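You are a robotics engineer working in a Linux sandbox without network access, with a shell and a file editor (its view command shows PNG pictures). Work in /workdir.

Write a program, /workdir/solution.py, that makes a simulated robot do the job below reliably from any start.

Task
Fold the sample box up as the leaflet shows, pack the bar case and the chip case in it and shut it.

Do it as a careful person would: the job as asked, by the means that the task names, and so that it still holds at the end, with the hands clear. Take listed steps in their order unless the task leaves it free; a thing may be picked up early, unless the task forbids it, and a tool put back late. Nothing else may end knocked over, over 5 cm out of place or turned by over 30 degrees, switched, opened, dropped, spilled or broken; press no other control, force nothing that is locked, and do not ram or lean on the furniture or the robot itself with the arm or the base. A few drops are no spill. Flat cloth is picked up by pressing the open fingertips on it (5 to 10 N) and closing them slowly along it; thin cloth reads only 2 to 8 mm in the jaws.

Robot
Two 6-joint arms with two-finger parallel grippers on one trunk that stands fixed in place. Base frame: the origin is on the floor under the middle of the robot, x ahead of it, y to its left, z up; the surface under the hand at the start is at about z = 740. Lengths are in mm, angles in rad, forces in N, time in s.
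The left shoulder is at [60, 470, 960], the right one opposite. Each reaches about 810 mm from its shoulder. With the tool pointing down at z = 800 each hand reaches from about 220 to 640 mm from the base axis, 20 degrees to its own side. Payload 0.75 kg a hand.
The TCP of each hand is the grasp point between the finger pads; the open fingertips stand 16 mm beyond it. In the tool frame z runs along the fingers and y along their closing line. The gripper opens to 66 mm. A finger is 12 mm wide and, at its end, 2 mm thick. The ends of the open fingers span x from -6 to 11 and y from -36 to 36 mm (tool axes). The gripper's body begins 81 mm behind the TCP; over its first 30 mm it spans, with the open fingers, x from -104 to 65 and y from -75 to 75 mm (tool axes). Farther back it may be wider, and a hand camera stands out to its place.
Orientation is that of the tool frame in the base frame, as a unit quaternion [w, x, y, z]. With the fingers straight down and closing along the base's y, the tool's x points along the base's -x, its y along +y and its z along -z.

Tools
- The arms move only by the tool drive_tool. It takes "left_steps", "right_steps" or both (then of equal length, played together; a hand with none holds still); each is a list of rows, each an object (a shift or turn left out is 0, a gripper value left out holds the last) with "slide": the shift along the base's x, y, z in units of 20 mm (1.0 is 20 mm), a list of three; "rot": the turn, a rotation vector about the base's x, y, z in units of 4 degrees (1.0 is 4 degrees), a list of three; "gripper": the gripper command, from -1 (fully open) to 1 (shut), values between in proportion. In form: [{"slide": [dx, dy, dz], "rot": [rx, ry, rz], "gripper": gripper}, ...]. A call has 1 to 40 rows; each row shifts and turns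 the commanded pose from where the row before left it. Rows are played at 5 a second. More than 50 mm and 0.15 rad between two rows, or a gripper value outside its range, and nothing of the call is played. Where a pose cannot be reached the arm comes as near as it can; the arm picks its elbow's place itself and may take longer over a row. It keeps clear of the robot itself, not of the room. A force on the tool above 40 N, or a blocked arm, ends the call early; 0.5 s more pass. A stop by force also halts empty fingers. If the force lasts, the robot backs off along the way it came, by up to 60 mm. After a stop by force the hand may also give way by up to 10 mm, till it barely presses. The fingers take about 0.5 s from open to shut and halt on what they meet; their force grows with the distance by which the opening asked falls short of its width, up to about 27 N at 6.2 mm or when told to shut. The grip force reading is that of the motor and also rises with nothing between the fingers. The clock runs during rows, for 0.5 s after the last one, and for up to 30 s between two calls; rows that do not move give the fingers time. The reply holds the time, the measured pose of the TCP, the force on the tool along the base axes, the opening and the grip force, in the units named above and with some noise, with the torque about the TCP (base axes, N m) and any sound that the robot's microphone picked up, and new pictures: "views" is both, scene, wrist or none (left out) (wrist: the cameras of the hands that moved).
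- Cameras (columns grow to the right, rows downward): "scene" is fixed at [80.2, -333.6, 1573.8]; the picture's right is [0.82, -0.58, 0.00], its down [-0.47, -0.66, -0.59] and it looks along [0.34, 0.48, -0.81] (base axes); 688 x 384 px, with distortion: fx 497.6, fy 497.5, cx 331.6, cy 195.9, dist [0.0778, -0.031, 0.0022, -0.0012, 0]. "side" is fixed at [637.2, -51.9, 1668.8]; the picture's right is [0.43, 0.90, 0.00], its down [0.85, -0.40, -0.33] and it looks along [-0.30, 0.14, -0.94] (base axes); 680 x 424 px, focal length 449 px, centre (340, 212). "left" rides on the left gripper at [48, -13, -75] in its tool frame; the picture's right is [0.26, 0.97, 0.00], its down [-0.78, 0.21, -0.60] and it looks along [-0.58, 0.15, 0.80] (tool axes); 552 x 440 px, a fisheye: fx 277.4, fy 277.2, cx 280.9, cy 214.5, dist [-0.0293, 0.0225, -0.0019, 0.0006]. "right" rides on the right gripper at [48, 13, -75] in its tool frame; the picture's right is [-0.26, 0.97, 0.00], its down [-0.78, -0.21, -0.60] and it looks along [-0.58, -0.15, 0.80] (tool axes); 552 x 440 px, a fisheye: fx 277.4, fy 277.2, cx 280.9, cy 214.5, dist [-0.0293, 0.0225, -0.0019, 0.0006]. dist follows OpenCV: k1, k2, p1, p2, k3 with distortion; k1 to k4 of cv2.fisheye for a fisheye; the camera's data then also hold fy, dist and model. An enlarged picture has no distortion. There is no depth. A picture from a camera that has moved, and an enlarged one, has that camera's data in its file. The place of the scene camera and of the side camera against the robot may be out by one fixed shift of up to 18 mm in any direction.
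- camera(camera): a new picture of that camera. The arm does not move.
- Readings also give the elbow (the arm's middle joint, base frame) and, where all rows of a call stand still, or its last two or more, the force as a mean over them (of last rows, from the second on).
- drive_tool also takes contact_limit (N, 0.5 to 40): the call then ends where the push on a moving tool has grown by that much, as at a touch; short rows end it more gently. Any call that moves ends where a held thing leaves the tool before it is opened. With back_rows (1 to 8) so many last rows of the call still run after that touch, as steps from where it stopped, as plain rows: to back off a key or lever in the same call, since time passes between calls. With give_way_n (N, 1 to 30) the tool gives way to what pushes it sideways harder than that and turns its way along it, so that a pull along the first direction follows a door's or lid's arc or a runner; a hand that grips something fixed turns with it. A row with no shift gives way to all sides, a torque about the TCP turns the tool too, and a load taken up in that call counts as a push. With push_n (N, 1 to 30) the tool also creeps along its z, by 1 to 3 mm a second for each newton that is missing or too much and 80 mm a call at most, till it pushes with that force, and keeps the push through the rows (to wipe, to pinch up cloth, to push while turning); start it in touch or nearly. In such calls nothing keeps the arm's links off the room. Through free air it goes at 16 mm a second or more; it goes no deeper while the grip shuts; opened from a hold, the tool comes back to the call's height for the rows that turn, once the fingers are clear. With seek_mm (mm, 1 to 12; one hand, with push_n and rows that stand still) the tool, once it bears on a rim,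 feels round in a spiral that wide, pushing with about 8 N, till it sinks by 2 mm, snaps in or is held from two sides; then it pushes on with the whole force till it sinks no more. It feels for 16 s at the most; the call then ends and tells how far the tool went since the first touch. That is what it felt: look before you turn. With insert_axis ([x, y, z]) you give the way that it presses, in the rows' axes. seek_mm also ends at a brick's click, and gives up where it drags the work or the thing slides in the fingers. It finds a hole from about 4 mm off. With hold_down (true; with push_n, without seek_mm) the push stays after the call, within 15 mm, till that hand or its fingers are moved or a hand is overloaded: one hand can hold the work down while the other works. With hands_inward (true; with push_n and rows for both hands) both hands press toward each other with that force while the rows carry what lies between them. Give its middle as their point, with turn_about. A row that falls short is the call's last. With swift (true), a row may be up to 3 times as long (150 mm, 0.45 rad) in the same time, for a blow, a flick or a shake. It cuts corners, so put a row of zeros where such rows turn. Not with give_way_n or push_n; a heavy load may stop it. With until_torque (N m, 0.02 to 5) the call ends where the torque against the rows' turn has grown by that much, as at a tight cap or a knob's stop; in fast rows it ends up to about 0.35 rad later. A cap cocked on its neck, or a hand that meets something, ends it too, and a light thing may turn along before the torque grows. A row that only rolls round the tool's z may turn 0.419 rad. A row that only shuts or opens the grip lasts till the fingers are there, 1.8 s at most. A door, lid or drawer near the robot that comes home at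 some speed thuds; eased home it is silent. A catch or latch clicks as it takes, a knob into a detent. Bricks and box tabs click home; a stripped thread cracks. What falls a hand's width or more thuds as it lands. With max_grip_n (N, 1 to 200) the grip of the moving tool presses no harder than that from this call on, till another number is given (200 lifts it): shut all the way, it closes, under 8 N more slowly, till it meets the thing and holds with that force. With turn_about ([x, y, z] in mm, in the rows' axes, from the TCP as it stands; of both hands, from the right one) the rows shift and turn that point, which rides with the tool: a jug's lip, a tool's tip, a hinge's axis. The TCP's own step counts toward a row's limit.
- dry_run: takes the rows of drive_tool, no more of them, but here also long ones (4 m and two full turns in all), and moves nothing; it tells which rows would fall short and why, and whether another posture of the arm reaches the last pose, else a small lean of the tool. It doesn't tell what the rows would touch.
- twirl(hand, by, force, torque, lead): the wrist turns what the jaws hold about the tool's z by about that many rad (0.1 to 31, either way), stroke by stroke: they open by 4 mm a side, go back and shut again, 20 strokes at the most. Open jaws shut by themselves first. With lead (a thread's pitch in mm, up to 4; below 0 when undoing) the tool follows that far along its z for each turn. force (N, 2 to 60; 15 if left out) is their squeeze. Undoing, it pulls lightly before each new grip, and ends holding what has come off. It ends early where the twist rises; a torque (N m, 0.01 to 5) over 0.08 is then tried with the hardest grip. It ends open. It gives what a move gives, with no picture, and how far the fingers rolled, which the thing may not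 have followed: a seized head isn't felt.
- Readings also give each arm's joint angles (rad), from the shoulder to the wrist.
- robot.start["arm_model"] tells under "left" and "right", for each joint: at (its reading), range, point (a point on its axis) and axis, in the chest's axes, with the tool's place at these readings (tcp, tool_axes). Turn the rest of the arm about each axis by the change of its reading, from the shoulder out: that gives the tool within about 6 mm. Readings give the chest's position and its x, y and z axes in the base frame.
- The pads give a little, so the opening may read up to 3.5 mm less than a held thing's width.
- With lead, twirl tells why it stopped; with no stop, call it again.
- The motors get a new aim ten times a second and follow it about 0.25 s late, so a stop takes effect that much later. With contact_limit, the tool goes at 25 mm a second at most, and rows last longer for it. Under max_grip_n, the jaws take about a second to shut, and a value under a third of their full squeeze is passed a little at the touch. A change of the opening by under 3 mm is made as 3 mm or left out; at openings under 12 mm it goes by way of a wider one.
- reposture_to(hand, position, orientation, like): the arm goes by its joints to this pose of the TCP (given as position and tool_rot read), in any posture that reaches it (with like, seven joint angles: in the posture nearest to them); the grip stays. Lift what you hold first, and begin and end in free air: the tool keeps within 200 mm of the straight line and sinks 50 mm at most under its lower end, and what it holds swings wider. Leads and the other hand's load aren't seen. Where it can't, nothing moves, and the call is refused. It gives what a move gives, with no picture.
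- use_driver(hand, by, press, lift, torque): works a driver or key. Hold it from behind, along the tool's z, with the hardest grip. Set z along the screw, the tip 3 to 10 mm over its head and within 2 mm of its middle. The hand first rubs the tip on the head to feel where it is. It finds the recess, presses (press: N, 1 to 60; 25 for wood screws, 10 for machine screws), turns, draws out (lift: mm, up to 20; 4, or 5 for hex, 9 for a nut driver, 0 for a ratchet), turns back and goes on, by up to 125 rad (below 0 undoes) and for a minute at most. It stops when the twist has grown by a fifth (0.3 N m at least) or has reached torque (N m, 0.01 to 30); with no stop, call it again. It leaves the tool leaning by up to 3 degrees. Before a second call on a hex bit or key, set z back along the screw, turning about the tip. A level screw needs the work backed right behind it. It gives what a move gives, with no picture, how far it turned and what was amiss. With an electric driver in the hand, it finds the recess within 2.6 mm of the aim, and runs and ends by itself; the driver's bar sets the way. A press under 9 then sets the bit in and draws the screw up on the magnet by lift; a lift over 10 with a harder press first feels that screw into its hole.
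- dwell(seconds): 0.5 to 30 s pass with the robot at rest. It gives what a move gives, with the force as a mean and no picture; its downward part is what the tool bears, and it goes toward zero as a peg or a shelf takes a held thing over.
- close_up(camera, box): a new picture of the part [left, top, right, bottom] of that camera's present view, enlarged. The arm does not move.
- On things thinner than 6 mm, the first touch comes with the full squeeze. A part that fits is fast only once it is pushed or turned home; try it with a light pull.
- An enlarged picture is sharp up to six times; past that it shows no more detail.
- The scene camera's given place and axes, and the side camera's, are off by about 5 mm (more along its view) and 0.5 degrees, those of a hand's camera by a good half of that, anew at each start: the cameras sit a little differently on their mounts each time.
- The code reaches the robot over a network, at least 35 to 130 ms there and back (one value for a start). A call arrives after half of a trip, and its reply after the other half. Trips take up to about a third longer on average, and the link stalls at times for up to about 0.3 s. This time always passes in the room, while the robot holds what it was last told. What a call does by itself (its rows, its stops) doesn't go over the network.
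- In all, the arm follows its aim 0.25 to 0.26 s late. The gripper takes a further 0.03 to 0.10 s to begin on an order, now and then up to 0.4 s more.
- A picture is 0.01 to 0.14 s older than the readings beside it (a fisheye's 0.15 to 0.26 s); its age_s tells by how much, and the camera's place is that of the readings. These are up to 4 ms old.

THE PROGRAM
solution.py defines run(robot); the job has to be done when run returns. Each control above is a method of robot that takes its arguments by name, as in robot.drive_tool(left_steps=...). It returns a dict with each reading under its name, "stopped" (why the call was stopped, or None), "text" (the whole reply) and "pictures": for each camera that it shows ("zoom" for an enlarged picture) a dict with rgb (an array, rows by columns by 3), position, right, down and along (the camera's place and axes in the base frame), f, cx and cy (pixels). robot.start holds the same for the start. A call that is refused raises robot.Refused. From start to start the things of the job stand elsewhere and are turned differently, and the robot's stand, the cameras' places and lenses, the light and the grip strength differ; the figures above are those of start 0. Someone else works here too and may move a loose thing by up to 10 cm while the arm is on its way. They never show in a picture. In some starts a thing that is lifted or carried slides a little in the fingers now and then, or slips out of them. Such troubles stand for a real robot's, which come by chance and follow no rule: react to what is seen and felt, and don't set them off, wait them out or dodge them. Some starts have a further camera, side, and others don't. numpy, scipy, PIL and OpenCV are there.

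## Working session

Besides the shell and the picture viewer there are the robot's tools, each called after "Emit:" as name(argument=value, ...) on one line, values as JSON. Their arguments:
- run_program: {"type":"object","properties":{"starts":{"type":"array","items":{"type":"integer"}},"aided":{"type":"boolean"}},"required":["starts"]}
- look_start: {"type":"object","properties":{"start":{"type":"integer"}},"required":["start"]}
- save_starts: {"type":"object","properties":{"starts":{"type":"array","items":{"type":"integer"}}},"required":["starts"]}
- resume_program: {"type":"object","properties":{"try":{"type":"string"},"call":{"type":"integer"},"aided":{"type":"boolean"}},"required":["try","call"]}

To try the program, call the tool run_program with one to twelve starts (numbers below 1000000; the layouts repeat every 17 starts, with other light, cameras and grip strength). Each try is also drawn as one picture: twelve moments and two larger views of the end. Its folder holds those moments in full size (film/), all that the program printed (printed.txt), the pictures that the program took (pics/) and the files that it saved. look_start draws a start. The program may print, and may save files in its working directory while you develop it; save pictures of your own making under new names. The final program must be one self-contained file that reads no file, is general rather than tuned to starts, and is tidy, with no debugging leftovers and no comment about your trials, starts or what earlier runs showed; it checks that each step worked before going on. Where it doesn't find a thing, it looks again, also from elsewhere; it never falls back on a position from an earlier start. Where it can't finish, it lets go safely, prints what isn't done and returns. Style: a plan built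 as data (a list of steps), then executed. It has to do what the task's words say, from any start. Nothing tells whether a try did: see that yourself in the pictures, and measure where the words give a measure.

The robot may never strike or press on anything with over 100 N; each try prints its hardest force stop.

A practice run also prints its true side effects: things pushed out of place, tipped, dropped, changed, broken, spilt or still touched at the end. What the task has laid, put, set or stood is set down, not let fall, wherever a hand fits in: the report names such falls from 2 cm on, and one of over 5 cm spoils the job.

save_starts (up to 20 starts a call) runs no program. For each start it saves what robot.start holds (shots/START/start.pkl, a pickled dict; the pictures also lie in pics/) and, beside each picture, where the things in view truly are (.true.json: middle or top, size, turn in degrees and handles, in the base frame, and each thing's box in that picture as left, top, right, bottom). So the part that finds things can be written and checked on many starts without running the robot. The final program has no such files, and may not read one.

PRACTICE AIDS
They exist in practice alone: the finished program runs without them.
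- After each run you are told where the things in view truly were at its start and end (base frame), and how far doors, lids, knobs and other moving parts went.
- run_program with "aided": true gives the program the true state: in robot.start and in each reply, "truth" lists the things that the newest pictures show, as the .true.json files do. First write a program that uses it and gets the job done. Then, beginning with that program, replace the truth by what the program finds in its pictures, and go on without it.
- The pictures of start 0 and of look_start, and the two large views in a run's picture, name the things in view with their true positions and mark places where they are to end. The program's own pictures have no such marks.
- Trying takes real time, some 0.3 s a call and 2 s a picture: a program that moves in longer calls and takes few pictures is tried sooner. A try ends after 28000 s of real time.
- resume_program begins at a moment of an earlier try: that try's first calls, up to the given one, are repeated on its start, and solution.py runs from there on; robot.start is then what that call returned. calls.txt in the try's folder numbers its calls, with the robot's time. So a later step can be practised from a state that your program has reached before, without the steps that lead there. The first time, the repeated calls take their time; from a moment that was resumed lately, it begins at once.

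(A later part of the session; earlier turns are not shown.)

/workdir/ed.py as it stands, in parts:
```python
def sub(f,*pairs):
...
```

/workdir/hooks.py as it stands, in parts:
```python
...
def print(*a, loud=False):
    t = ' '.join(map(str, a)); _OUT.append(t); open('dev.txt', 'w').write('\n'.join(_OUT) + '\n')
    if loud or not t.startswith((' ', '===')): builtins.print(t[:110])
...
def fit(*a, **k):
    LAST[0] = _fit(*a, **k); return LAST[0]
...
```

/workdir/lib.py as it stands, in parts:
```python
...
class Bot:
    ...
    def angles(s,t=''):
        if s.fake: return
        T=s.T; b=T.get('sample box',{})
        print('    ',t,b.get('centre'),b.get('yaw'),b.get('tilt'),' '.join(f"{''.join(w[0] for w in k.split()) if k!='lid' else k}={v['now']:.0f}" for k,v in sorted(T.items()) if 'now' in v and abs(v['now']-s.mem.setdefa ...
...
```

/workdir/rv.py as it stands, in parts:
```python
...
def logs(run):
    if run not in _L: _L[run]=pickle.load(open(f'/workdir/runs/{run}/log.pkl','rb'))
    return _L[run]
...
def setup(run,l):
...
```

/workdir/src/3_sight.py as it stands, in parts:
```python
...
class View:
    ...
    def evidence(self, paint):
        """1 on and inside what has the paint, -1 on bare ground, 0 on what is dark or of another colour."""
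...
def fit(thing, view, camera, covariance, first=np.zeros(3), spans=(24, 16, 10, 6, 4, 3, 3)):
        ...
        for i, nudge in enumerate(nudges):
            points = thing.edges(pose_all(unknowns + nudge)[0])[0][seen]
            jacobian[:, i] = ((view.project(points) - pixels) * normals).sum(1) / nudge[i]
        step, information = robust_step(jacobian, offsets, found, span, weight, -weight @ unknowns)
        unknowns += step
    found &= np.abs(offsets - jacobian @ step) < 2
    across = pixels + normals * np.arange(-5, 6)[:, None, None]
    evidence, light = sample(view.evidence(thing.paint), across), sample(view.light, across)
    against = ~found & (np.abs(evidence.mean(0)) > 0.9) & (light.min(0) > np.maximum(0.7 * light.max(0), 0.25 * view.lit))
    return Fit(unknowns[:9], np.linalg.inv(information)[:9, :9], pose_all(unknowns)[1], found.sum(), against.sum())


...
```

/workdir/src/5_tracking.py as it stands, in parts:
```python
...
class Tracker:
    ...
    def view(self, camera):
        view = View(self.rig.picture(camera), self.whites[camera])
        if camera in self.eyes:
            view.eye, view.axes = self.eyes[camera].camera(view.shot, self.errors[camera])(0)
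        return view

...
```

```bash
cd /workdir && for s in 40 41 43 44 45 49 50; do echo "#### $s"; sed -n '/=== 20/,$p' runs/062_start$s/dev.txt | grep -E "box [0-9]|shut the|shut:(2[4-7]|33)|STOP" | cut -c1-110 | head -19; done; echo; sed -n '/=== 20/,$p' runs/062_start40/dev.txt | sed -n '28,50p' | cut -c1-130
```

```text
#### 40
    [529]l shut:24 e[2.3 2.  3. ] F[-7 11  2] w64.8/0.8
       box 356 -1 741 2.0 0 bw=88 ffe=90 fs=90 fw=90 f=88 fw=90 iw=84 lid=47 nfe=90 ns=90 nw=96 wt=95
    [531]l shut:25 e[2.5 2.7 6.2] F[ 0 -1  3] w60.4/0.9
       box 356 -1 741 2.0 0 bw=82 f=100 lid=58
    [533]l shut:26 e[ 2.1  4.9 10.7] F[ 3 -8 10] w64.3/1.6
       box 356 -1 741 2.0 0 bw=85 lid=61
    [535]l shut:27 e[2.5 9.4 8.6] F[-1  2 12] w66.0/4.6
       box 356 -1 742 2.0 0 bw=91 f=107 lid=55
    [539]l shut:33 e[2.5 3.8 3.9] F[ 1 -1 13] w65.5/0.0
       box 358 -7 741 2.0 0 bw=88 f=26 lid=88
shut the box: the sample box is not as it was
    [574]l shut:24 e[2.4 1.  2.4] F[-6 12  8] w64.6/1.3
       box 358 -9 741 1.0 0 bw=82 f=78 lid=57 nw=92
    [576]l shut:25 e[2.5 1.8 4.9] F[ 2 -3  5] w58.6/0.7
       box 358 -9 741 1.0 0 f=104
    [578]l shut:26 e[ 1.9  3.5 10.8] F[ 3 -9 15] w64.3/1.0
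       box 358 -9 741 1.0 0 bw=84 fbe=89 f=97 lid=63 nw=95
    [580]l shut:27 e[2.3 6.9 9.2] F[ 0  2 18] w66.0/4.1
       box 358 -9 741 1.0 0 bw=90 f=105 lid=55
#### 41
    [487]l shut:24 e[2.8 1.3 2.5] F[-5  9  2] w64.0/0.4
       box 349 -6 741 3.0 0 bw=83 ffe=90 fs=90 fw=93 f=74 fw=90 iw=84 lid=58 nfe=90 ns=90 nw=94 wt=95
    [489]l shut:25 e[2.9 2.9 5.9] F[ 2 -7  4] w60.4/0.4
       box 349 -6 741 3.0 0 f=99
    [491]l shut:26 e[2.3 3.7 3.6] F[  5 -13   5] w63.4/0.1
       box 349 -6 741 3.0 0 bw=86 fbe=89 lid=71
    [493]l shut:27 e[ 2.4  7.5 -3.4] F[ 4 -7  4] w66.0/0.4
       box 349 -6 741 3.0 0 bw=90 f=110
    [497]l shut:33 e[ 1.3  7.3 -1.9] F[-4  8 12] w66.0/0.0
       box 349 -8 741 3.0 0 f=86 lid=94
=== 21 shut the box | call 510 t 930
#### 43
   STOP[579] stopped in row 3 (right hand): the force on the tool passed its limit at 47 N (the readings are f
shut the box: stopped in row 3 (right hand): the force on the tool passed its limit at 47 N (the readings are 
    [608]l shut:24 e[2.2 1.1 6.9] F[-6  9  3] w64.0/1.1
       box 363 -11 741 0.0 0 bw=83 fbe=91 fs=90 fw=94 f=81 fw=90 iw=84 lid=53 nbe=91 ns=90 nw=95 wt=95
    [610]l shut:25 e[2.  3.  5.9] F[ 4 -8  5] w58.5/1.2
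       box 363 -11 741 0.0 0 f=106 lid=56
    [612]l shut:26 e[ 1.6  3.  12.3] F[ 4 -8  9] w64.4/1.1
       box 363 -11 741 0.0 0 fbe=89 f=98 lid=63
    [614]l shut:27 e[ 2.   6.7 10. ] F[ 0  2 13] w65.9/5.9
       box 363 -11 742 0.0 0 bw=91 fbe=93 f=106 lid=55 nbe=93
    [618]l shut:33 e[2.8 1.9 5.8] F[ 2 -4 12] w63.6/0.0
       box 365 -17 741 0.0 0 bw=88 fbe=90 f=31 lid=88 nbe=90
shut the box: the sample box is not as it was
   STOP[642] stopped in row 2 (right hand): the force on the tool passed its limit at 45 N (the readings are f
shut the box: stopped in row 2 (right hand): the force on the tool passed its limit at 45 N (the readings are 
   STOP[658] stopped in row 3 (right hand): the force on the tool passed its limit at 47 N (the readings are f
shut the box: stopped in row 3 (right hand): the force on the tool passed its limit at 47 N (the readings are 
Not done: shut the box
#### 44
    [524]l shut:24 e[1.9 1.  3.6] F[-9 11  1] w64.2/0.9
       box 361 -17 743 0.0 1 bw=87 ffe=90 fs=90 fw=95 f=88 fw=90 iw=84 lid=48 nfe=90 ns=90 nw=94 wt=95
    [526]l shut:25 e[2.3 1.6 7.8] F[ 2 -4  4] w58.5/1.6
       box 361 -17 742 0.0 1 bw=82 f=102 lid=56
    [528]l shut:26 e[ 2.1  3.5 10.9] F[ 1 -8  9] w63.8/1.1
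       box 361 -18 741 0.0 0 bw=85 fbe=89 f=100 lid=62
    [530]l shut:27 e[2.2 7.9 8.9] F[ 1  0 12] w65.0/5.2
       box 361 -18 742 0.0 0 bw=91 f=107 lid=55
    [534]l shut:33 e[ 4.3  2.  19.2] F[-2  4 29] w64.3/2.6
       box 364 -26 741 0.0 0 fbe=92 f=92 lid=62
shut the box: the sample box is not as it was
   STOP[558] stopped in row 3 (right hand): the force on the tool passed its limit at 43 N (the readings are f
shut the box: stopped in row 3 (right hand): the force on the tool passed its limit at 43 N (the readings are 
   STOP[574] stopped in row 3 (right hand): the force on the tool passed its limit at 46 N (the readings are f
shut the box: stopped in row 3 (right hand): the force on the tool passed its limit at 46 N (the readings are 
   STOP[591] stopped in row 3 (right hand): the force on the tool passed its limit at 41 N (the readings are f
shut the box: stopped in row 3 (right hand): the force on the tool passed its limit at 41 N (the readings are 
Not done: shut the box
#### 45
    [511]l shut:24 e[2.9 1.  2.4] F[-5 11  2] w63.9/0.7
       box 359 -7 741 3.0 0 bw=89 ffe=91 fs=90 fw=92 f=90 fw=90 iw=85 lid=45 nfe=91 ns=90 nw=95 wt=94
    [513]l shut:25 e[2.7 2.3 4.1] F[ 1 -2  2] w59.8/0.7
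       box 359 -7 741 3.0 0 bw=82 f=103 lid=57
    [515]l shut:26 e[ 2.6  3.2 10.7] F[ 2 -7 10] w63.9/1.2
       box 359 -7 741 3.0 0 bw=84 f=97 lid=62
    [517]l shut:27 e[2.3 7.  8.7] F[-2  4 14] w65.3/6.2
       box 359 -7 741 3.0 0 bw=91 f=105 lid=54
    [521]l shut:33 e[1.  3.4 2.5] F[-3  5 13] w65.6/0.0
       box 360 -12 741 3.0 0 bw=88 f=28 lid=88
shut the box: the sample box is not as it was
    [558]l shut:24 e[4.7 2.8 5.9] F[-6 10  5] w64.6/1.0
       box 360 -17 741 3.0 0 bw=80 fw=89 f=80 lid=56 nw=92
    [560]l shut:25 e[3.  5.1 2.6] F[ 2 -5  3] w60.9/0.7
       box 360 -17 741 3.0 0 bw=82 fbe=91 f=111
    [562]l shut:26 e[1.8 3.6 3.9] F[  6 -14   4] w63.9/1.5
       box 360 -17 741 3.0 0 bw=85 fbe=89 f=106 lid=70
    [564]l shut:27 e[ 1.6  7.1 -2. ] F[ 4 -6  5] w64.9/5.1
       box 360 -17 741 3.0 0 bw=90 f=111
#### 49
    [548]r shut:24 e[1.6 2.9 3.8] F[-6 12  2] w64.6/0.8
       box 364 2 743 177.0 2 bw=85 ffe=90 fs=90 fw=94 f=90 fw=90 iw=84 lid=50 nfe=90 ns=90 nw=95 wt=95
    [550]r shut:25 e[1.5 3.1 8.2] F[0 0 2] w60.8/0.5
       box 364 2 742 177.0 1 bw=82 f=103 lid=56
    [552]r shut:26 e[ 1.6  3.6 11.9] F[ 2 -9 10] w63.7/0.9
       box 364 3 741 177.0 0 bw=84 f=100 lid=62
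    [554]r shut:27 e[1.7 7.6 9.5] F[ 1  0 13] w65.0/5.3
       box 364 3 742 177.0 0 bw=91 f=107 lid=55
    [558]r shut:33 e[2.1 1.6 5.1] F[-1  1 12] w65.2/0.1
       box 365 8 741 177.0 0 bw=88 f=28 lid=88
shut the box: the sample box is not as it was
    [595]r shut:24 e[3.3 0.8 5.1] F[-6 12  5] w64.0/0.6
       box 367 16 741 177.0 0 bw=80 fw=91 f=81 lid=56 nw=92
    [597]r shut:25 e[2.2 2.1 5.1] F[ 2 -5  4] w60.4/0.8
       box 367 16 741 177.0 0 f=107
    [599]r shut:26 e[1.7 2.6 9.8] F[  5 -10  11] w63.2/3.8
       box 367 16 741 177.0 0 bw=84 fbe=89 f=102 lid=63
    [601]r shut:27 e[1.9 5.8 7.2] F[ 2 -1 13] w66.0/0.1
       box 367 16 741 177.0 0 bw=90 f=110 lid=55
#### 50
    [566]l shut:24 e[2.2 0.7 5.3] F[-6 11  3] w64.0/0.4
       box 358 -10 741 -1.0 0 bw=85 ffe=90 fs=90 fw=93 f=79 fw=90 iw=84 lid=52 nfe=90 ns=90 nw=95 wt=95
    [568]l shut:25 e[2.  1.6 9.9] F[ 1 -3  3] w60.5/0.5
       box 358 -10 741 -1.0 0 bw=82 f=94 lid=57
    [570]l shut:26 e[ 1.9  2.6 13.1] F[ 3 -9  8] w64.0/0.2
       box 358 -10 741 -1.0 0 bw=84 f=97 lid=63
    [572]l shut:27 e[ 1.8  6.7 10.7] F[ 2 -1 11] w65.0/3.8
       box 358 -10 741 -1.0 0 bw=90 f=106 lid=55
    [576]l shut:33 e[0.6 3.7 4.4] F[ 1 -2 11] w65.6/0.0
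       box 358 -14 741 -2.0 0 bw=88 f=32 lid=87
shut the box: the sample box is not as it was
   STOP[600] stopped in row 3 (right hand): the force on the tool passed its limit at 47 N (the readings are f
shut the box: stopped in row 3 (right hand): the force on the tool passed its limit at 47 N (the readings are 
   STOP[616] stopped in row 2 (right hand): the force on the tool passed its limit at 51 N (the readings are f
shut the box: stopped in row 2 (right hand): the force on the tool passed its limit at 51 N (the readings are 
   STOP[633] stopped in row 3 (right hand): the force on the tool passed its limit at 48 N (the readings are f
shut the box: stopped in row 3 (right hand): the force on the tool passed its limit at 48 N (the readings are 
Not done: shut the box

    [543]l shut:36 e[-0.3 -1.2 -6.2] F[ 0  2 -4] w65.8/0.5
  [549]l sam 133/63 mv[ 2.2 -3.3 -0.8] d[3.  5.3 0.3] bw=5/38 lid=90/41 f=88/35 fbe=98/89 nbe=92/89 BAD
shut the box: the sample box is not as it was
  [553]l sam 126/0 mv[ 1.8 -6.6 -2.3] d[ 4.8 -1.2 -2. ] bw=34/38 lid=46/41 f=36/35
  [554]r sam 122/0 mv[ 0.8 -0.8  1.5] d[ 5.5 -2.  -0.5] bw=36/38 lid=41/41 f=36/35
  [555]l sam 125/0 mv[-0.3  1.2 -1. ] d[ 5.3 -0.8 -1.5]
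  [556]r sam 122/0 mv[ 0.2 -0.8  1.1] d[ 5.4 -1.7 -0.4]
  [558]r sam 122/0 mv[-1.6  1.9 -0.3] d[ 3.9  0.2 -0.7]
    [561]r press:7 e[ 2.  -1.2 -0.9] F[-2 -1 18] w55.9/0.1
  [564]l sam 175/7 mv[ 1.3 -0.3 -0.2] d[ 5.2 -0.1 -0.9] bw=45/40
    [565]l shut:16 e[0.1 0.9 3. ] F[ 8 -4 -1] w0.0/14.9
    [566]l shut:17 e[-0.9  1.8 -6.4] F[-5  3  5] w0.0/15.4
    [567]l shut:18 e[ 0.7  2.2 -0.4] F[-6  6  4] w0.0/14.5
    [568]l shut:19 e[ 1.7 -1.5  0.7] F[-1  2 -6] w0.0/14.8
    [569]l shut:20 e[1.3 0.4 6.4] F[-6  9  5] w0.0/15.0
    [570]l shut:21 e[-1.   0.2  5.6] F[-5 10  5] w64.0/0.1
    [571]l shut:23 e[-0.7 -0.4  3. ] F[-6 10  7] w63.9/0.0
    [572]l shut:23 e[ 0.5  0.1 -0.9] F[-4  8  6] w63.9/0.0
    [573]l shut:23 e[-0.2  0.9 -2. ] F[ 0  0 -2] w64.0/0.1
    [574]l shut:24 e[2.4 1.  2.4] F[-6 12  8] w64.6/1.3
       box 358 -9 741 1.0 0 bw=82 f=78 lid=57 nw=92
    [576]l shut:25 e[2.5 1.8 4.9] F[ 2 -3  5] w58.6/0.7
       box 358 -9 741 1.0 0 f=104
```

```bash
cd /workdir && sed -n '/=== 4/,$p' runs/062_start42/dev.txt | cut -c1-130 | head -50; cat rv.py; sed -n '/=== 19/,/=== 20/p' runs/062_start43/dev.txt | grep -E "put:7|pack|STOP"
```

```text
=== 4 learn the errors of both hands | call 177 t 283
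   errors [  7.3  -3.6   0.8 -19.6 -25.4 -39.1] [-15.5   3.3  -6.4  29.1  -2.5  -1.2]
  [178]l sam 199/0 mv[-0.7 -2.2 -0.1] d[ 3.7 -1.4  0. ]
  [179]r sam 181/0 mv[0.7 2.5 0.1] d[4.4 1.1 0.2]
  [181]r sam 126/0 mv[-0.9  0.1  0.1] d[3.5 1.2 0.2]
    [186]r press:7 e[-0.5 -0.9  1.6] F[ 6  6 21] w55.2/0.0
  [188]l sam 119/0 mv[ 1.3 -0.9  0. ] d[4.8 0.4 0.3]
    [190]l lift_edge:10 e[0.4 0.3 1.3] F[ 5 -9 21] w65.7/0.3
    [191]l lift_edge:11 e[0.3 0.3 1.6] F[ 1 -7 10] w62.0/7.6
    [192]l lift_edge:12 e[ 0.8 -0.8  1.4] F[-4  1 11] w59.8/0.3
    [193]l lift_edge:13 e[ 0.2 -1.4  0.4] F[-6  6  5] w65.5/0.0
    [194]l lift_edge:14 e[ 0.1  1.4 -1.2] F[ 6 -8 -3] w65.8/0.1
  [195]l sam 146/0 mv[-1.6  0.8  0.4] d[3.2 2.2 0.7] ns=13/13
    [196]l fold_side:12 e[-0.3  1.7 -0.6] F[ 6 -9 -4] w65.8/0.1
    [197]l fold_side:13 e[-1.4  0.6  0.2] F[ 2 -2  2] w65.8/0.1
    [198]l fold_side:15 e[-1.2 -3.9  3.6] F[-8  8  3] w65.9/0.7
    [199]l fold_side:16 e[-0.9 -3.8  5. ] F[-15  10  16] w66.0/1.1
    [201]l fold_side:18 e[ 1.2 -2.9 -0.7] F[ 0  0 -5] w65.8/0.0
  [202]l sam 131/0 mv[ 2.9 -1.8 -1.6] d[4.1 0.3 0.1] ns=89/87 nbe=-10/-10 nfe=-11/-10
=== 5 fold up the near side | call 203 t 332
  [209]l sam 195/0 mv[-0.7 -2.   0. ] d[ 3.4 -1.7  0.2] nbe=-10/-10 nfe=-11/-10
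  [210]r sam 186/0 mv[0.8 2.1 0.1] d[4.2 0.4 0.3] nbe=-10/-10 nfe=-11/-10
  [212]r sam 97/35 mv[-0.3  0.9 -0.2] d[4.2 0.4 0.3] nbe=-10/-10 nfe=-11/-10 BAD
draw the box nearer: the sample box is not as it was
  [218]l sam 193/0 mv[-1.1 -2.4 -0.1] d[ 3.2 -2.   0.2] nbe=-10/-10 nfe=-11/-10
  [219]r sam 189/0 mv[1.3 2.7 0. ] d[4.4 0.6 0.2] nbe=-10/-10 nfe=-11/-10
  [220]l sam 193/0 mv[-0.9 -2.3 -0. ] d[ 3.6 -1.6  0.2] nbe=-10/-10 nfe=-11/-10
  [221]r sam 189/0 mv[ 0.5  2.3 -0. ] d[4.1 0.7 0.2] nbe=-10/-10 nfe=-11/-10
  [223]r sam 99/38 mv[-0.6 -0.2 -0.1] d[4.1 0.7 0.2] nbe=-10/-10 nfe=-11/-10 BAD
draw the box nearer: the sample box is not as it was
  [229]l sam 195/0 mv[-0.2 -2.4 -0. ] d[ 3.8 -1.7  0.2] nbe=-10/-10 nfe=-11/-10
  [230]r sam 176/0 mv[0.8 2.1 0.1] d[4.6 0.4 0.2] nbe=-10/-10 nfe=-11/-10
  [231]l sam 195/0 mv[-0.5 -2.2 -0. ] d[ 4.1 -1.8  0.2] nbe=-10/-10 nfe=-11/-10
  [232]r sam 175/0 mv[ 0.3  2.3 -0. ] d[4.5 0.5 0.2] nbe=-10/-10 nfe=-11/-10
  [234]r sam 99/28 mv[ 0.1 -0.2 -0. ] d[4.5 0.5 0.2] nbe=-10/-10 nfe=-11/-10 BAD
draw the box nearer: the sample box is not as it was
  [240]l sam 194/0 mv[-0.5 -2.2 -0. ] d[ 4.  -1.7  0.2] nbe=-10/-10 nfe=-11/-10
  [241]r sam 178/0 mv[0.6 2.  0.1] d[4.6 0.3 0.3] nbe=-10/-10 nfe=-11/-10
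  [242]l sam 194/0 mv[-0.8 -1.8 -0. ] d[ 3.8 -1.5  0.2] nbe=-10/-10 nfe=-11/-10
  [243]r sam 178/0 mv[ 0.4  1.7 -0. ] d[4.3 0.2 0.2] nbe=-10/-10 nfe=-11/-10
  [245]r sam 97/37 mv[ 0.5 -0.1  0.1] d[4.3 0.2 0.2] nbe=-10/-10 nfe=-11/-10 BAD
draw the box nearer: the sample box is not as it was
Not done: draw the box nearer
# replay logged fits: python3 rv.py run n n ... ; draws to a.png
import glob,pickle,sys,json
exec(''.join(open(f).read() for f in sorted(glob.glob('/workdir/src/[123]_*.py'))))
from dev import load
from tv import sheet
np.set_printoptions(precision=1,suppress=True,linewidth=200)
def things(): return {'sample box':sample_box(),'bar case':case('bar case',95,50,BLUE),'chip case':case('chip case',80,52,RED)}
_L={}
def logs(run):
    if run not in _L: _L[run]=pickle.load(open(f'/workdir/runs/{run}/log.pkl','rb'))
    return _L[run]
def picfile(run,n):
    fs=[f[:-4] for f in sorted(glob.glob(f'/workdir/runs/{run}/pics/*.png')) if '/000_' not in f]; cs=[int(x.split()[0]) for x in open(f'/workdir/runs/{run}/calls.txt') if x.split()[-1]=='camera']
    return fs[cs.index(n)-len(cs)]
def setup(run,l):
    L,M=logs(run); side=l['side']; shot=load(picfile(run,l['n']))
    t=things()[l['name']]; t.pose=l['pose'].copy(); t.mirror=l['mirror']; t.angles=dict(l['angles']); t.doubts=dict(l['doubts'])
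    arm=Arm(M['arm_model'][side],vec(*M['chest position'])); v=View(shot,l['white']); told,seat=l['told'],l['seat']
    axes=Rotation.from_matrix(v.axes@told[1].T).as_matrix(); q=arm.solve(v.eye-axes@told[0],axes)+l['errors']
    def cam(e):
        p,R,_=arm.forward(q+e); return p+R@seat[0],R@seat[1]
    k=list(things()).index(l['name']); ch=np.r_[np.arange(3)+12+3*k,np.arange(6)+6*(side=='right')]
    prior=l['cov'][np.ix_(ch,ch)]+np.diag([0]*3+[.003**2]*6); v.eye,v.axes=cam(0)
    return t,v,cam,prior
def show(t,v,r,scale=1):
    pl=t.placed(t.pose+r.change[:3],r.angles); seen,px,n,outer=visible_edges(t,v,pl); off,found=outline_offsets(t,v,px,n,3); ev=v.evidence(t.paint)
    i,o=sample(ev,px+n*vec(-5,5)[:,None,None]); im=v.shot['rgb'].copy(); e=np.dstack([np.uint8(ev*110+120)]*3)
    for m in (im,e):
        for p,ou,f,a,b in zip(px,outer,found,i,o):
            cv2.circle(m,tuple(np.int32(p*16)),20,(0,255,255) if not ou else (0,255,0) if f else (255,0,0) if a<-.5 else (255,0,255) if b>.5 else (0,0,255),-1,shift=4)
    return im,e
if __name__=='__main__':
    ims=[]
    for a in sys.argv[1:]:
        if 'start' in a: run=a; continue
        l=[l for l in logs(run)[0] if l['n']==int(a)][0]; t,v,cam,prior=setup(run,l); r=fit(t,v,cam,prior); print(run,a,r.found,r.against,r.change[:3],{k:round(x) for k,x in r.angles.items()})
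        ims+=show(t,v,r)
    sheet(ims,4,scale=.8)
=== 19 pack the chip case | call 483 t 884
    [502]r put:7 e[ 1.3  1.2 11.8] F[1 1 8] w48.8/33.1
pack the bar case: the bar case is caught on the way down
    [533]r put:7 e[ 0.5  1.3 11. ] F[ 0 -1 10] w48.8/33.0
pack the bar case: the bar case is caught on the way down
    [564]r put:7 e[-0.4 -0.7  5.4] F[1 3 4] w48.8/33.1
=== 20 pack the bar case | call 568 t 988
```

```bash
cd /workdir && python3 rv.py 062_start42 212; sed -n '/=== 19/,/=== 20/p' runs/062_start43/dev.txt | cut -c1-100 | sed -n '10,24p'; ls runs/062_start43/ runs/062_start43/film
```

```text
062_start42 212 97 34 [-0.4  0.8 -0.2] {'near side': 87, 'near back ear': -10, 'near front ear': -12}
  [494]r bar 68/0 mv[-0.4  0.6 -0.1] d[ 0.8 -1.2 -0.4]
    [495]r pick:23 e[-0.3  0.1 -0. ] F[2 0 4] w65.9/0.1
    [496]r pick:24 e[-0.8 -0.2 -0.5] F[1 2 7] w48.8/33.3
    [497]r put:3 e[3.  2.1 1.1] F[-1  0 -6] w48.8/33.2
    [498]r put:5 e[ 3.3  0.  -0.2] F[ -8 -13   0] w48.8/33.0
    [499]r put:6 e[-0.1 -0.6 -5. ] F[ 9 15 -2] w48.8/32.8
    [500]r put:6 e[-1.  -0.9 -4.5] F[ 3  5 -5] w48.8/32.9
    [501]r put:6 e[ 0.3 -1.  -1.2] F[ 5  8 -3] w48.8/33.1
    [502]r put:7 e[ 1.3  1.2 11.8] F[1 1 8] w48.8/33.1
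pack the bar case: the bar case is caught on the way down
    [505]r let_go:6 e[ 0.5  2.3 12. ] F[ 7  4 -1] w48.8/32.8
  [511]l sam 68/1 mv[ 1.2 -0.5 -0.2] d[ 2.6 -6.9 -0.4]
  [512]r sam 130/0 mv[-0.9  0.5  0.2] d[ 1.8 -6.4 -0.3]
  [513]l sam 70/1 mv[ 0.8 -0.8 -0.3] d[ 2.6 -7.3 -0.5]
  [514]r sam 130/0 mv[-0.6  0.8  0.3] d[ 2.  -6.5 -0.2]
runs/062_start43/:
calls.txt
dev.txt
film
film.png
log.pkl
pics
printed.txt
solution.py
state.pkl

runs/062_start43/film:
00_0s.png
01_31s.png
02_72s.png
03_122s.png
04_178s.png
05_259s.png
06_410s.png
07_582s.png
08_764s.png
09_894s.png
10_1017s.png
11_1132s.png
```

View /workdir/a.png

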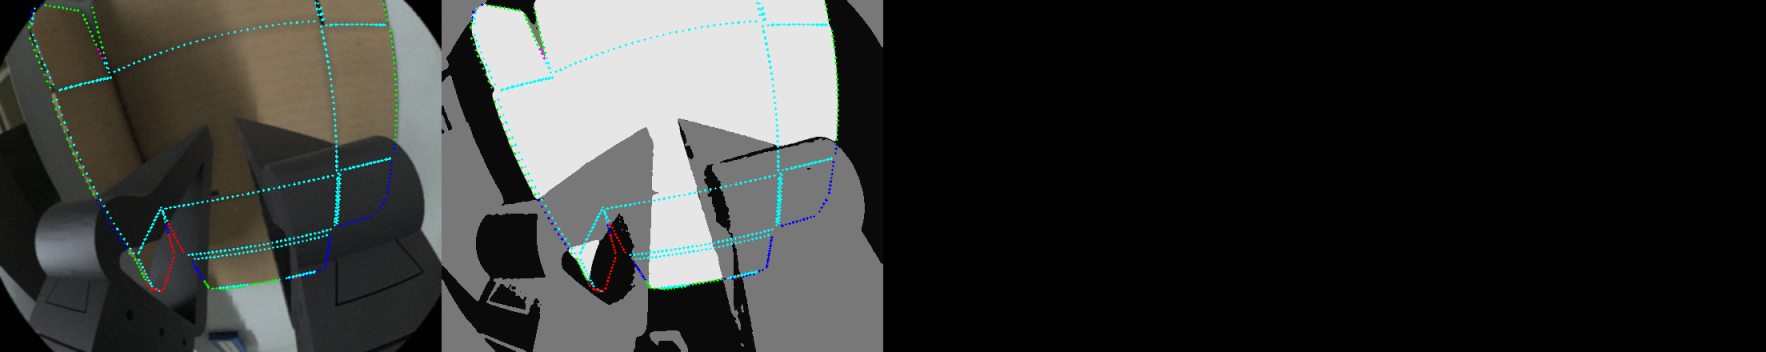

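```bash
cd /workdir && for s in 35 37 38 39 40 41 43 44 45 49 50; do echo "## $s: $(grep -vE '^( |===)' runs/062_start$s/dev.txt | grep -v '^shut' | cut -c1-75 | tr '\n' '|')"; done; for s in 35 37 38 39 40 41 43 44 45 49 50; do echo "## $s"; grep -E "lift_edge:11" -A4 runs/062_start$s/dev.txt | grep -E "lift_edge:1[12]|sam" | awk '/lift_edge:11/{a=$0; sub(/.*e\[/,"e[",a)} /lift_edge:12/{b=$NF} /sam/{c=$0; sub(/.*\] /,"",c); print "   ",a,b,c}' | cut -c1-100; done
```

```text
## 35: set the bar case aside: the bar case is not as it was|fold up the far side: the sample box is not as it was|fold up the far side: the far side stands at 41 degrees|
## 37: raise the back wall: the flap stands at 0 degrees|pack the bar case: the bar case is caught on the way down|Not done: shut the box|
## 38: 
## 39: set the chip case aside: the chip case is not as it was|fold up the far side: the far side stands at 2 degrees|
## 40: Not done: shut the box|
## 41: 
## 43: pack the bar case: the bar case is caught on the way down|pack the bar case: the bar case is caught on the way down|Not done: shut the box|
## 44: Not done: shut the box|
## 45: fold up the near side: the near side stands at 3 degrees|
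## 49: fold up the near side: the near side stands at 6 degrees|Not done: shut the box|
## 50: fold up the near side: the near side stands at 5 degrees|Not done: shut the box|
## 35
    e[-1.1  2.6  1.8] F[-6  7  9] w61.8/6.0 w59.2/0.0 ns=11/10
    e[0.4 2.3 2.1] F[12 -6  8] w61.4/3.9 w59.2/0.0 fs=50/0 nbe=-11/-10 nfe=-9/-10 BAD
    e[-2.1 -1.2 -1.3] F[ 5  1 12] w59.8/7.5 w58.6/3.1 iw=7/7
    e[-3.3  2.9 -1.2] F[-5  7  8] w53.8/3.2 w52.2/0.1 f=14/14
## 37
    e[-1.9  2.1  0.6] F[-7  2 12] w63.6/13.9 w60.2/3.6 ns=14/14
    e[-0.6  2.8  0.9] F[ 4 -1  9] w62.8/9.0 w60.8/2.9 fs=14/14 nbe=-12/-11 nfe=-11/-11
    e[-1.8 -1.  -0.2] F[ 0 -4 12] w59.4/5.5 w58.6/3.6 iw=8/8
    e[-2.7  2.8 -0.7] F[-4  7 15] w54.8/4.3 w52.0/0.0 f=0/1
    e[-3.1  2.4 -0.4] F[-3  6 16] w54.2/5.2 w52.2/0.0 f=11/12
## 38
    e[-1.1  1.6  1.6] F[-7  5 11] w64.4/11.0 w62.1/5.6 ns=15/15
    e[-1.1  2.2  1.3] F[ 5 -1 12] w63.9/11.5 w58.4/0.0 fs=12/12 nbe=-13/-12 nfe=-11/-12
    e[-1.4 -2.1 -1.1] F[ 4  0 10] w58.9/3.9 w58.2/2.2 iw=7/7
    e[-0.5  1.9 -0.7] F[-1  5 13] w55.2/4.8 w51.3/0.0 f=10/10
## 39
    e[-0.5  3.4  1.4] F[-2 -1 14] w60.7/3.6 w58.3/0.1 ns=12/12
    e[1.4 2.1 1.5] F[ 5 -2  8] w62.9/9.9 w58.8/0.0 fs=2/2 nbe=-11/-10 nfe=-10/-10
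    e[0.6 3.1 0.8] F[ 17 -12   8] w62.9/11.6 w60.2/2.7 fs=14/14 nbe=-11/-10 nfe=-10/-10
    e[-1.9 -1.4 -1.5] F[-5 -8  4] w58.8/3.0 w57.8/1.5 iw=7/7
    e[-2.2  2.4 -0.5] F[-1  4 12] w54.7/4.1 w53.0/0.1 f=15/15
## 40
    e[-1.4  1.7  1.7] F[-5  1 16] w64.2/9.9 w61.9/5.3 ns=15/15
    e[-0.8  2.7  1.3] F[ 5 -1  8] w62.8/6.4 w60.9/2.5 fs=14/14 nbe=-12/-12 nfe=-13/-12
    e[-3.3 -0.7 -1.3] F[ 3 -1 14] w59.4/4.6 w58.6/3.7 iw=8/7
    e[-0.8  1.5  0.2] F[ 1  3 17] w55.8/6.2 w53.5/1.5 f=16/16
## 41
    e[-1.3  1.5  0.8] F[-1 -4 12] w64.0/14.1 w60.7/5.2 ns=14/14
    e[-0.1  2.1  1.5] F[ 13 -10   7] w63.0/8.3 w60.7/1.8 fs=13/14 ns=90/87 nbe=-12/-12 nfe=-14/-12
    e[-2.9 -2.3 -1.8] F[ 1 -2 13] w58.4/2.2 w57.8/0.1 iw=8/8
    e[-0.7  1.6 -0.8] F[-3  8 12] w55.8/7.3 w53.5/1.0 f=15/15
## 43
    e[-1.5  2.   2. ] F[-3  0 16] w63.2/9.9 w60.8/3.0 ns=14/14
    e[-0.   2.5  1.4] F[11 -7  8] w62.0/10.6 w58.1/0.1 fs=11/11 nbe=-12/-11 nfe=-17/-11
    e[-2.  -1.  -0.8] F[-2 -6  8] w59.3/4.7 w58.5/2.2 iw=7/7
    e[-2.   2.7  0.1] F[-5  7 16] w53.8/1.4 w52.3/0.0 f=14/14
## 44
    e[-2.   3.5  0.2] F[-4  0 14] w61.5/5.6 w60.0/1.0 ns=14/14
    e[-0.8  1.7  1.1] F[ 14 -10  10] w62.5/11.3 w58.4/0.1 fs=10/10 nbe=-13/-12 nfe=-12/-12
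    e[-1.9 -1.8 -1.3] F[-4 -7 11] w60.0/7.3 w59.0/4.2 iw=8/7
    e[-0.9  1.7 -0.3] F[ 1  5 13] w54.8/7.5 w50.9/0.1 f=11/11
## 45
    e[-1.1  4.4  0.1] F[-4  4  9] w60.9/5.0 w58.1/0.0 ns=3/3
    e[-0.8  4.6  0.4] F[-4  2 10] w60.9/3.2 w59.5/0.1 ns=13/14
    e[1.4 3.2 0.7] F[ 8 -3  9] w62.6/9.5 w58.8/0.1 fs=9/10 nbe=-12/-11 nfe=-13/-11
    e[-4.  -2.3 -2. ] F[-2 -5 10] w58.5/2.7 w58.1/0.1 iw=7/7
    e[-1.1  1.9 -1.3] F[-3  8  8] w54.7/5.0 w52.0/0.1 f=9/10
## 49
    e[-1.5  4.   1.6] F[-6  6 14] w60.1/3.0 w57.4/0.0 ns=6/6
    e[-0.3  3.5  1.5] F[-4  5 18] w62.4/8.5 w60.5/2.0 ns=17/17
    e[1.5 1.2 2.3] F[ 14 -10  10] w63.1/10.3 w60.4/1.9 fs=14/14 nbe=-16/-16 nfe=-15/-16
    e[-2.8 -1.9 -1.8] F[-7 -9 11] w59.0/3.2 w58.3/1.1 iw=7/7
    e[-1.6  3.  -0.4] F[-2  9 16] w56.2/9.7 w52.0/0.1 f=13/13
## 50
    e[-1.6  4.9  0.9] F[-5  3 14] w62.4/8.8 w58.6/0.1 ns=5/5
    e[-1.5  1.5  1.3] F[-3 -3 12] w62.1/8.1 w59.8/0.8 ns=16/17
    e[0.2 2.3 1.3] F[ 19 -14   8] w63.4/12.7 w60.2/2.3 fs=14/14 nbe=-14/-13 nfe=-12/-12
    e[-2.2 -2.4 -1. ] F[-4 -6  8] w57.9/3.3 w57.3/0.9 iw=7/8
    e[-3.2  2.  -0.1] F[-6  7 14] w53.8/3.2 w52.2/0.1 f=15/15
```

```bash
cd /workdir && sed -n '/=== 6/,/=== 7/p' runs/062_start35/dev.txt | cut -c1-105 | sed -n '5,48p'; sed -n '/=== 0/,/=== 1 /p' runs/062_start35/dev.txt | cut -c1-105 | head -12;  sed -n '/=== 1 /,/=== 2 /p' runs/062_start39/dev.txt | cut -c1-105 | head -12
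```

```text
    [235]r press:7 e[ 0.5 -1.7  1.5] F[-3 -4 27] w56.3/0.5
  [237]l sam 110/0 mv[ 0.3  0.9 -0. ] d[-3.2 -3.7 -0.5] nbe=-11/-10 nfe=-9/-10
    [242]l lift_edge:10 e[-1.7  0.2  2. ] F[ 6 -9 16] w65.9/0.0
    [243]l lift_edge:11 e[0.4 2.3 2.1] F[12 -6  8] w61.4/3.9
    [244]l lift_edge:12 e[-3.5  3.9  0.7] F[ 1 -1 12] w59.2/0.0
    [245]l lift_edge:13 e[ 0.9 -0.2  2.5] F[-5  9  4] w65.9/0.1
    [246]l lift_edge:14 e[-1.2 -0.1  2.3] F[-3  3 -4] w65.9/0.1
  [247]l sam 76/25 mv[-0.5  0.9  0.7] d[-0.2 -5.7 -2.5] fs=50/0 nbe=-11/-10 nfe=-9/-10 BAD
fold up the far side: the sample box is not as it was
  [256]l sam 161/31 mv[-4.7  2.1  1.6] d[-4.  -4.5 -0.8] fs=57 nbe=-11/-10 nfe=-9/-10
  [257]r sam 106/24 mv[-0.6  2.  -0.1] d[-4.6 -2.5 -0.9] fs=69 nbe=-11/-10 nfe=-9/-10
  [258]l sam 151/32 mv[ 0.2 -1.8  0.1] d[-4.3 -4.3 -0.8] nbe=-11/-10 nfe=-9/-10
  [259]r sam 106/24 mv[-0.4  1.6 -0. ] d[-4.7 -2.8 -0.8] nbe=-11/-10 nfe=-9/-10
  [261]r sam 98/7 mv[ 1.1 -1.2 -0.4] d[-3.6 -4.  -1.2] fs=71/0 nbe=-11/-10 nfe=-9/-10
    [266]r press:7 e[-1.1 -0.4  2.1] F[ 2 -3 24] w56.3/0.3
    [267]l fold_side:12 e[-4.   3.2 -0.2] F[-11  13  -1] w65.9/0.1
    [268]l fold_side:13 e[-0.5  1.8 -0.7] F[2 0 7] w65.6/0.0
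    [269]l fold_side:15 e[ 0.8 -1.3 -5.2] F[  7 -12  -4] w65.9/0.0
    [270]l fold_side:16 e[-18.2   7.1 -16.5] F[ 5 -8  2] w65.9/0.0
    [272]l fold_side:18 e[-3.4 -1.8 -8.1] F[ 6 -8 -3] w65.9/0.1
  [273]l sam 98/23 mv[-5.5  1.   3.3] d[-0.1 -6.  -1.9] fs=41/7 fbe=4/0 ffe=-5/-0 nbe=-10/-10 nfe=-9/-10
fold up the far side: the far side stands at 41 degrees
  [282]l sam 180/17 mv[-4.3  1.8  0.7] d[-3.4 -4.2 -0.2] fs=41 fbe=-6/0 ffe=-9/-0 nbe=-10/-10 nfe=-9/-10
  [283]r sam 152/0 mv[-1.   1.5  0. ] d[-4.4 -2.8 -0.2] fs=8 fbe=-1/0 ffe=-0/-0 nbe=-10/-10 nfe=-9/-10
  [284]l sam 207/0 mv[-0.  -1.5 -0.1] d[-4.4 -4.2 -0.3] fbe=1/0 ffe=0/-0 nbe=-10/-10 nfe=-9/-10
  [285]r sam 152/0 mv[-0.2  1.5  0. ] d[-4.7 -2.7 -0.2] fbe=-0/0 ffe=0/-0 nbe=-10/-10 nfe=-9/-10
  [287]r sam 118/0 mv[ 0.9 -1.5 -0.2] d[-3.8 -4.3 -0.4] fbe=-0/0 ffe=0/-0 nbe=-10/-10 nfe=-9/-10
    [291]r press:7 e[ 1.1 -0.8  1.4] F[ 3 -1 21] w56.0/0.0
    [292]l fold_side:12 e[-3.5  5.  -2.6] F[-9 11  2] w65.9/0.1
    [293]l fold_side:13 e[-1.8  4.2 -0.5] F[-7  9  7] w65.6/0.0
    [294]l fold_side:15 e[ 7.8 -4.6  1. ] F[ 4 -3  5] w65.9/0.0
    [295]l fold_side:16 e[ 4.5 -1.6  3.9] F[ 18 -13  14] w66.2/0.9
    [297]l fold_side:18 e[ 1.8 -2.7 -3.3] F[-2  3 -5] w65.9/0.0
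  [298]l sam 106/0 mv[-6.1  2.3  3.1] d[-1.9 -3.  -0.4] fs=89/89 fbe=-10/-16 ffe=-16/-16 nbe=-10/-10 nfe=
=== 7 fold up the far side | call 299 t 499
=== 0 find the blank | call 25 t 34
    [26]r pick:14 e[-3.1 -1.8 -2.7] F[2 1 4] w65.9/0.0
  [27]r bar 74/0 mv[-12.7   1.   -1.2] d[-9.7 -3.  -1.2]
    [28]r pick:14 e[-0.  -0.8  1. ] F[ 8  4 -2] w65.9/0.1
  [29]r bar 68/0 mv[ 1.  -0.7  0. ] d[-8.7 -3.7 -1.2]
    [30]r pick:20 e[-1.1 -0.6 -1. ] F[2 2 4] w65.9/0.0
    [31]r pick:21 e[0.1 0.4 0.2] F[ 6  5 -4] w65.9/0.1
  [32]r bar 8/57 mv[-0.6 -2.6  0.1] d[48.3 25.3 -1.2] BAD
set the bar case aside: the bar case is not as it was
  [38]l sam 204/0 mv[-1.  -0.2 -0.1] d[-5.2 -3.8 -1.5]
  [39]r sam 156/0 mv[0.8 2.9 0.1] d[-4.4 -0.9 -1.4]
  [43] locate bar case 1.71 [ 268.6 -280.   168. ]
=== 1 set the bar case aside | call 44 t 57
    [45]r pick:14 e[ 3.  -5.4  2.8] F[3 0 4] w66.0/0.1
  [46]r chi 68/0 mv[-12.5   5.8  -3.5] d[-10.5  -0.2  -0.5]
    [47]r pick:14 e[ 0.2  1.4 -0.5] F[ 9  0 -4] w66.0/0.0
  [48]r chi 62/0 mv[ 0.5 -1.1 -0.2] d[-10.   -1.3  -0.7]
    [49]r pick:20 e[-3.5 -0.5 -1.3] F[2 1 3] w66.0/0.0
    [50]r pick:21 e[-0.8 -0.6 -0.8] F[-6 -2  3] w66.0/0.0
    [51]r pick:21 e[2.3 1.4 1.4] F[-1  0 -4] w66.0/0.1
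    [52]r pick:21 e[-0.3 -0.7  0.5] F[ 8  1 -5] w66.0/0.0
  [53]r chi 0/68 mv[-0. -0.  0.] d[-63.  -54.3   5.3] BAD
set the chip case aside: the chip case is not as it was
  [59]l sam 256/0 mv[-0.8 -0.7 -0.2] d[-5.7 -3.9 -0.5]
```

```bash
cd /workdir && python3 rv.py 062_start35 247 256 257 273
```

```text
062_start35 247 76 25 [-0.6  1.   0.8] {'far side': 48, 'near side': 88, 'near back ear': -11, 'near front ear': -11}
062_start35 256 161 31 [-4.7  2.1  1.6] {'far side': 57, 'near side': 87, 'near back ear': -11, 'near front ear': -9}
062_start35 257 106 24 [-0.6  2.  -0.1] {'far side': 69, 'near side': 87, 'near back ear': -11, 'near front ear': -9}
062_start35 273 98 23 [-5.3  0.9  3.2] {'far side': 42, 'far back ear': 4, 'far front ear': -5, 'near side': 83, 'near back ear': -10, 'near front ear': -9}
```

View /workdir/a.png

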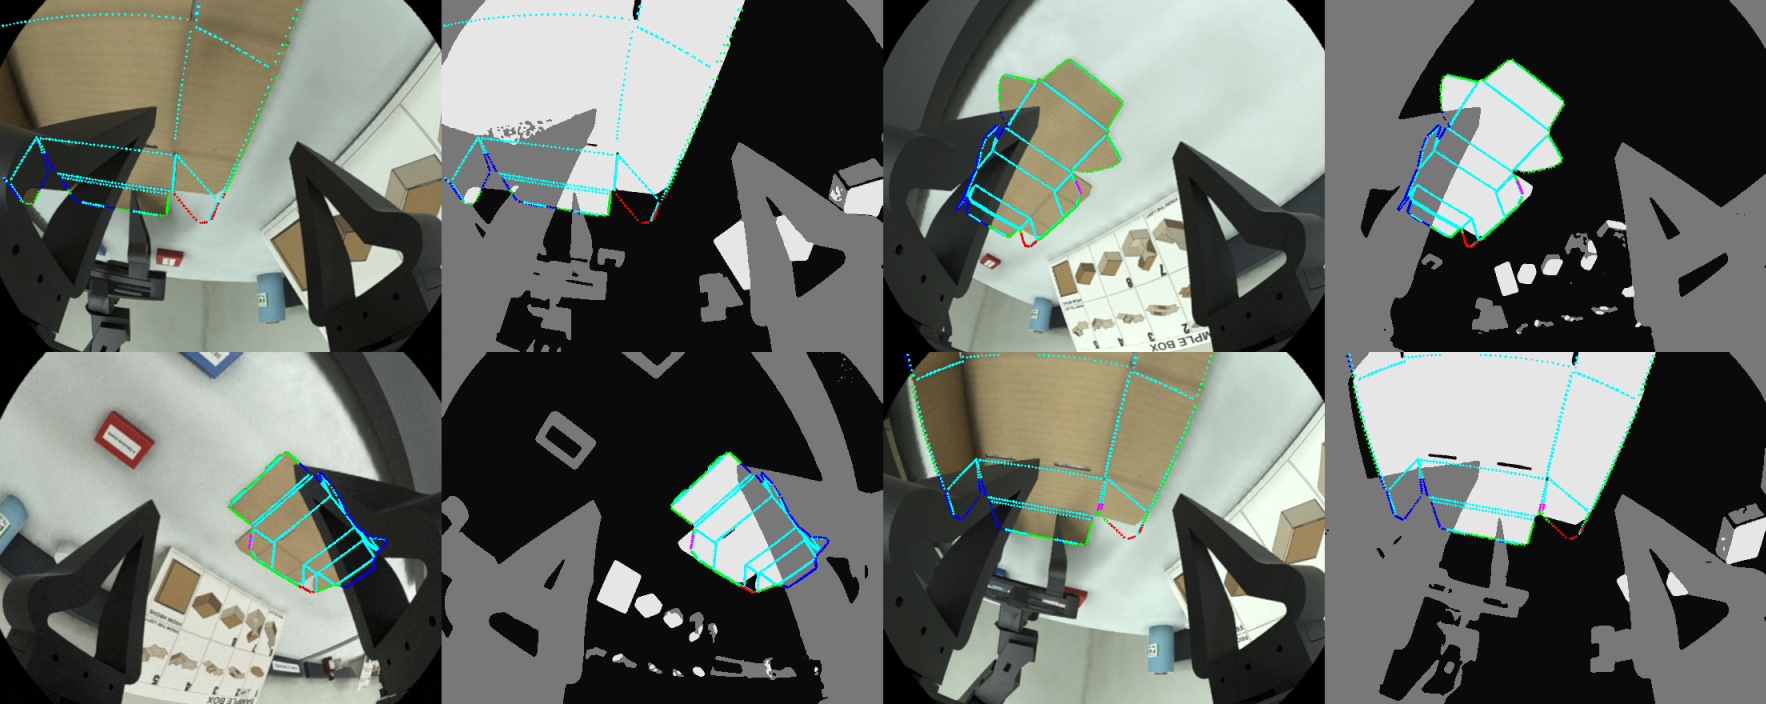

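```bash
cd /workdir && cat ed.py && cat > st.py <<'E'
import sys; from rv import *
for run in sys.argv[1:]:
    for l in logs(run)[0]:
        f=l['fit']
        if f[4]<4: continue
        t,v,cam,prior=setup(run,l)
        if l['wide']: first=f[0][:3]
        else: first=np.zeros(3)
        r=fit(t,v,cam,prior,first); ta=l['ta']
        wrong={k:(round(a),round(ta[k])) for k,a in r.angles.items() if k in ta and abs(a-ta[k])>12}
        print(run[-2:],l['n'],l['side'][0],l['name'][:3],f'{f[3]}/{f[4]} -> {r.found}/{r.against}',wrong or '')
E
python3 - <<'E'
from ed import sub
sub(3,("""    against = ~found & (np.abs(evidence.mean(0)) > 0.9) & (light.min(0) > np.maximum(0.7 * light.max(0), 0.25 * view.lit))
""","""    on_the_gripper = (evidence.mean(0) < 0) & (pixels[:, 1] > view.shot['cy'] - 50) & (light.min(0) < 0.65 * view.lit)
    even = (np.abs(evidence.mean(0)) > 0.9) & (light.min(0) > np.maximum(0.7 * light.max(0), 0.25 * view.lit))
    against = ~found & even & ~on_the_gripper
"""))
E
(python3 st.py 062_start{35,37,38,39,40,41} > /tmp/a.txt & python3 st.py 062_start{42,43,44,45,49,50} > /tmp/b.txt; wait); cat /tmp/a.txt /tmp/b.txt | wc -l; cat /tmp/a.txt /tmp/b.txt | awk '{split($7,a,"/"); if (a[2]>=5 || NF>7) print}' | cut -c1-110
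```

```text
def sub(f,*pairs):
    import glob; f=glob.glob(f'/workdir/src/{f}_*')[0] if isinstance(f,int) else f
    s=open(f).read()
    for a,b in pairs:
        if isinstance(a,tuple):
            assert s.count(a[0])==1,(a[0],s.count(a[0])); i=s.index(a[0]); j=s.index(a[1],i); s=s[:i]+b+s[j:]
        else:
            assert s.count(a)==1,(a,s.count(a)); s=s.replace(a,b)
    open(f,'w').write(s)
54
35 32 r bar 8/57 -> 8/57 
35 175 r sam 128/11 -> 128/11 
35 247 l sam 76/25 -> 76/25 {'far side': (48, 0)}
35 256 l sam 161/31 -> 161/31 
35 257 r sam 106/24 -> 106/24 
35 258 l sam 151/32 -> 151/32 
35 259 r sam 106/24 -> 107/24 
35 261 r sam 98/7 -> 98/7 {'far side': (71, 0)}
35 273 l sam 98/23 -> 98/23 {'far side': (42, 7)}
35 282 l sam 180/17 -> 179/17 
35 355 l sam 195/17 -> 195/17 
35 365 l sam 202/31 -> 202/31 
37 611 l sam 97/48 -> 97/48 {'back wall': (-2, 38), 'lid': (88, 40), 'flap': (88, 41)}
38 544 l sam 97/50 -> 97/49 {'back wall': (-4, 38), 'lid': (88, 39), 'flap': (88, 39)}
38 560 l sam 209/9 -> 209/9 
39 53 r chi 0/68 -> 0/58 
40 549 l sam 133/63 -> 93/49 {'back wall': (1, 38), 'lid': (86, 41), 'flap': (88, 35)}
40 564 l sam 175/7 -> 175/7 
40 594 l sam 118/15 -> 118/15 {'flap': (88, 22)}
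40 595 l sam 118/16 -> 118/16 {'flap': (87, 22)}
40 610 l sam 118/17 -> 116/19 
40 644 l sam 123/16 -> 123/16 
42 85 r sam 95/7 -> 95/5 
43 398 l sam 181/11 -> 181/11 
43 399 l sam 180/11 -> 180/11 
43 402 l sam 179/12 -> 179/12 
43 445 l sam 204/6 -> 204/6 
43 456 l sam 213/15 -> 213/15 
43 457 l sam 213/15 -> 213/15 
43 598 l sam 193/13 -> 193/13 
43 628 l sam 90/51 -> 90/50 {'back wall': (-2, 38), 'lid': (89, 40), 'flap': (88, 41)}
44 544 l sam 100/46 -> 100/46 {'back wall': (13, 38), 'lid': (73, 40), 'flap': (88, 46)}
45 531 l sam 96/50 -> 96/49 {'back wall': (-3, 38), 'lid': (89, 40), 'flap': (88, 39)}
45 548 l sam 203/9 -> 203/9 
49 568 r sam 117/32 -> 135/32 {'back wall': (-2, 38), 'lid': (90, 40), 'flap': (88, 40)}
49 572 l sam 70/15 -> 72/14 {'back wall': (4, 38), 'lid': (91, 40), 'flap': (88, 40)}
49 615 r sam 118/12 -> 118/12 {'flap': (88, 30)}
49 616 r sam 119/13 -> 119/13 {'flap': (89, 30)}
49 620 l sam 96/14 -> 96/14 {'flap': (89, 30)}
50 586 l sam 98/50 -> 98/48 {'back wall': (-5, 38), 'lid': (90, 40), 'flap': (88, 44)}
```

```bash
cd /workdir && python3 rv.py 062_start35 355 365 062_start43 398 456 062_start40 594 062_start49 615
```

```text
062_start35 355 195 17 [-6.9  2.   1.9] {'far side': 90, 'far back ear': 94, 'far front ear': -17, 'near side': 90, 'near back ear': 91, 'near front ear': -11}
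062_start35 365 202 32 [-7.1  2.   0.8] {'far side': 89, 'far back ear': 92, 'far front ear': -16, 'near side': 87, 'near back ear': 90, 'near front ear': -7}
062_start43 398 181 11 [ 0.  -1.7  0.2] {'front wall': 89, 'wall top': 85, 'inner wall': 95, 'lid': 7, 'flap': 8, 'far side': 90, 'far back ear': 94, 'far front ear': 91, 'near side': 90, 'near back ear': 91, 'near front ear': 91}
062_start43 456 213 15 [-0.2 -1.4  0.2] {'front wall': 90, 'wall top': 85, 'inner wall': 95, 'back wall': 39, 'lid': 9, 'flap': 54, 'far side': 91, 'far wing': 92, 'far back ear': 95, 'far front ear': 91, 'near side': 91, 'near wing': 95, 'near back ear': 91, 'near front ear': 91}
062_start40 594 118 15 [ 1.7 -4.3 -0.7] {'front wall': 88, 'wall top': 85, 'inner wall': 95, 'back wall': 52, 'lid': 54, 'flap': 88, 'far side': 91, 'far wing': 89, 'far back ear': 98, 'far front ear': 90, 'near side': 90, 'near wing': 96, 'near back ear': 93, 'near front ear': 90}
062_start49 615 118 12 [2.  4.2 0.5] {'front wall': 89, 'wall top': 85, 'inner wall': 95, 'back wall': 51, 'lid': 54, 'flap': 88, 'far side': 91, 'far wing': 93, 'far back ear': 97, 'far front ear': 92, 'near side': 92, 'near wing': 94, 'near back ear': 95, 'near front ear': 91}
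```

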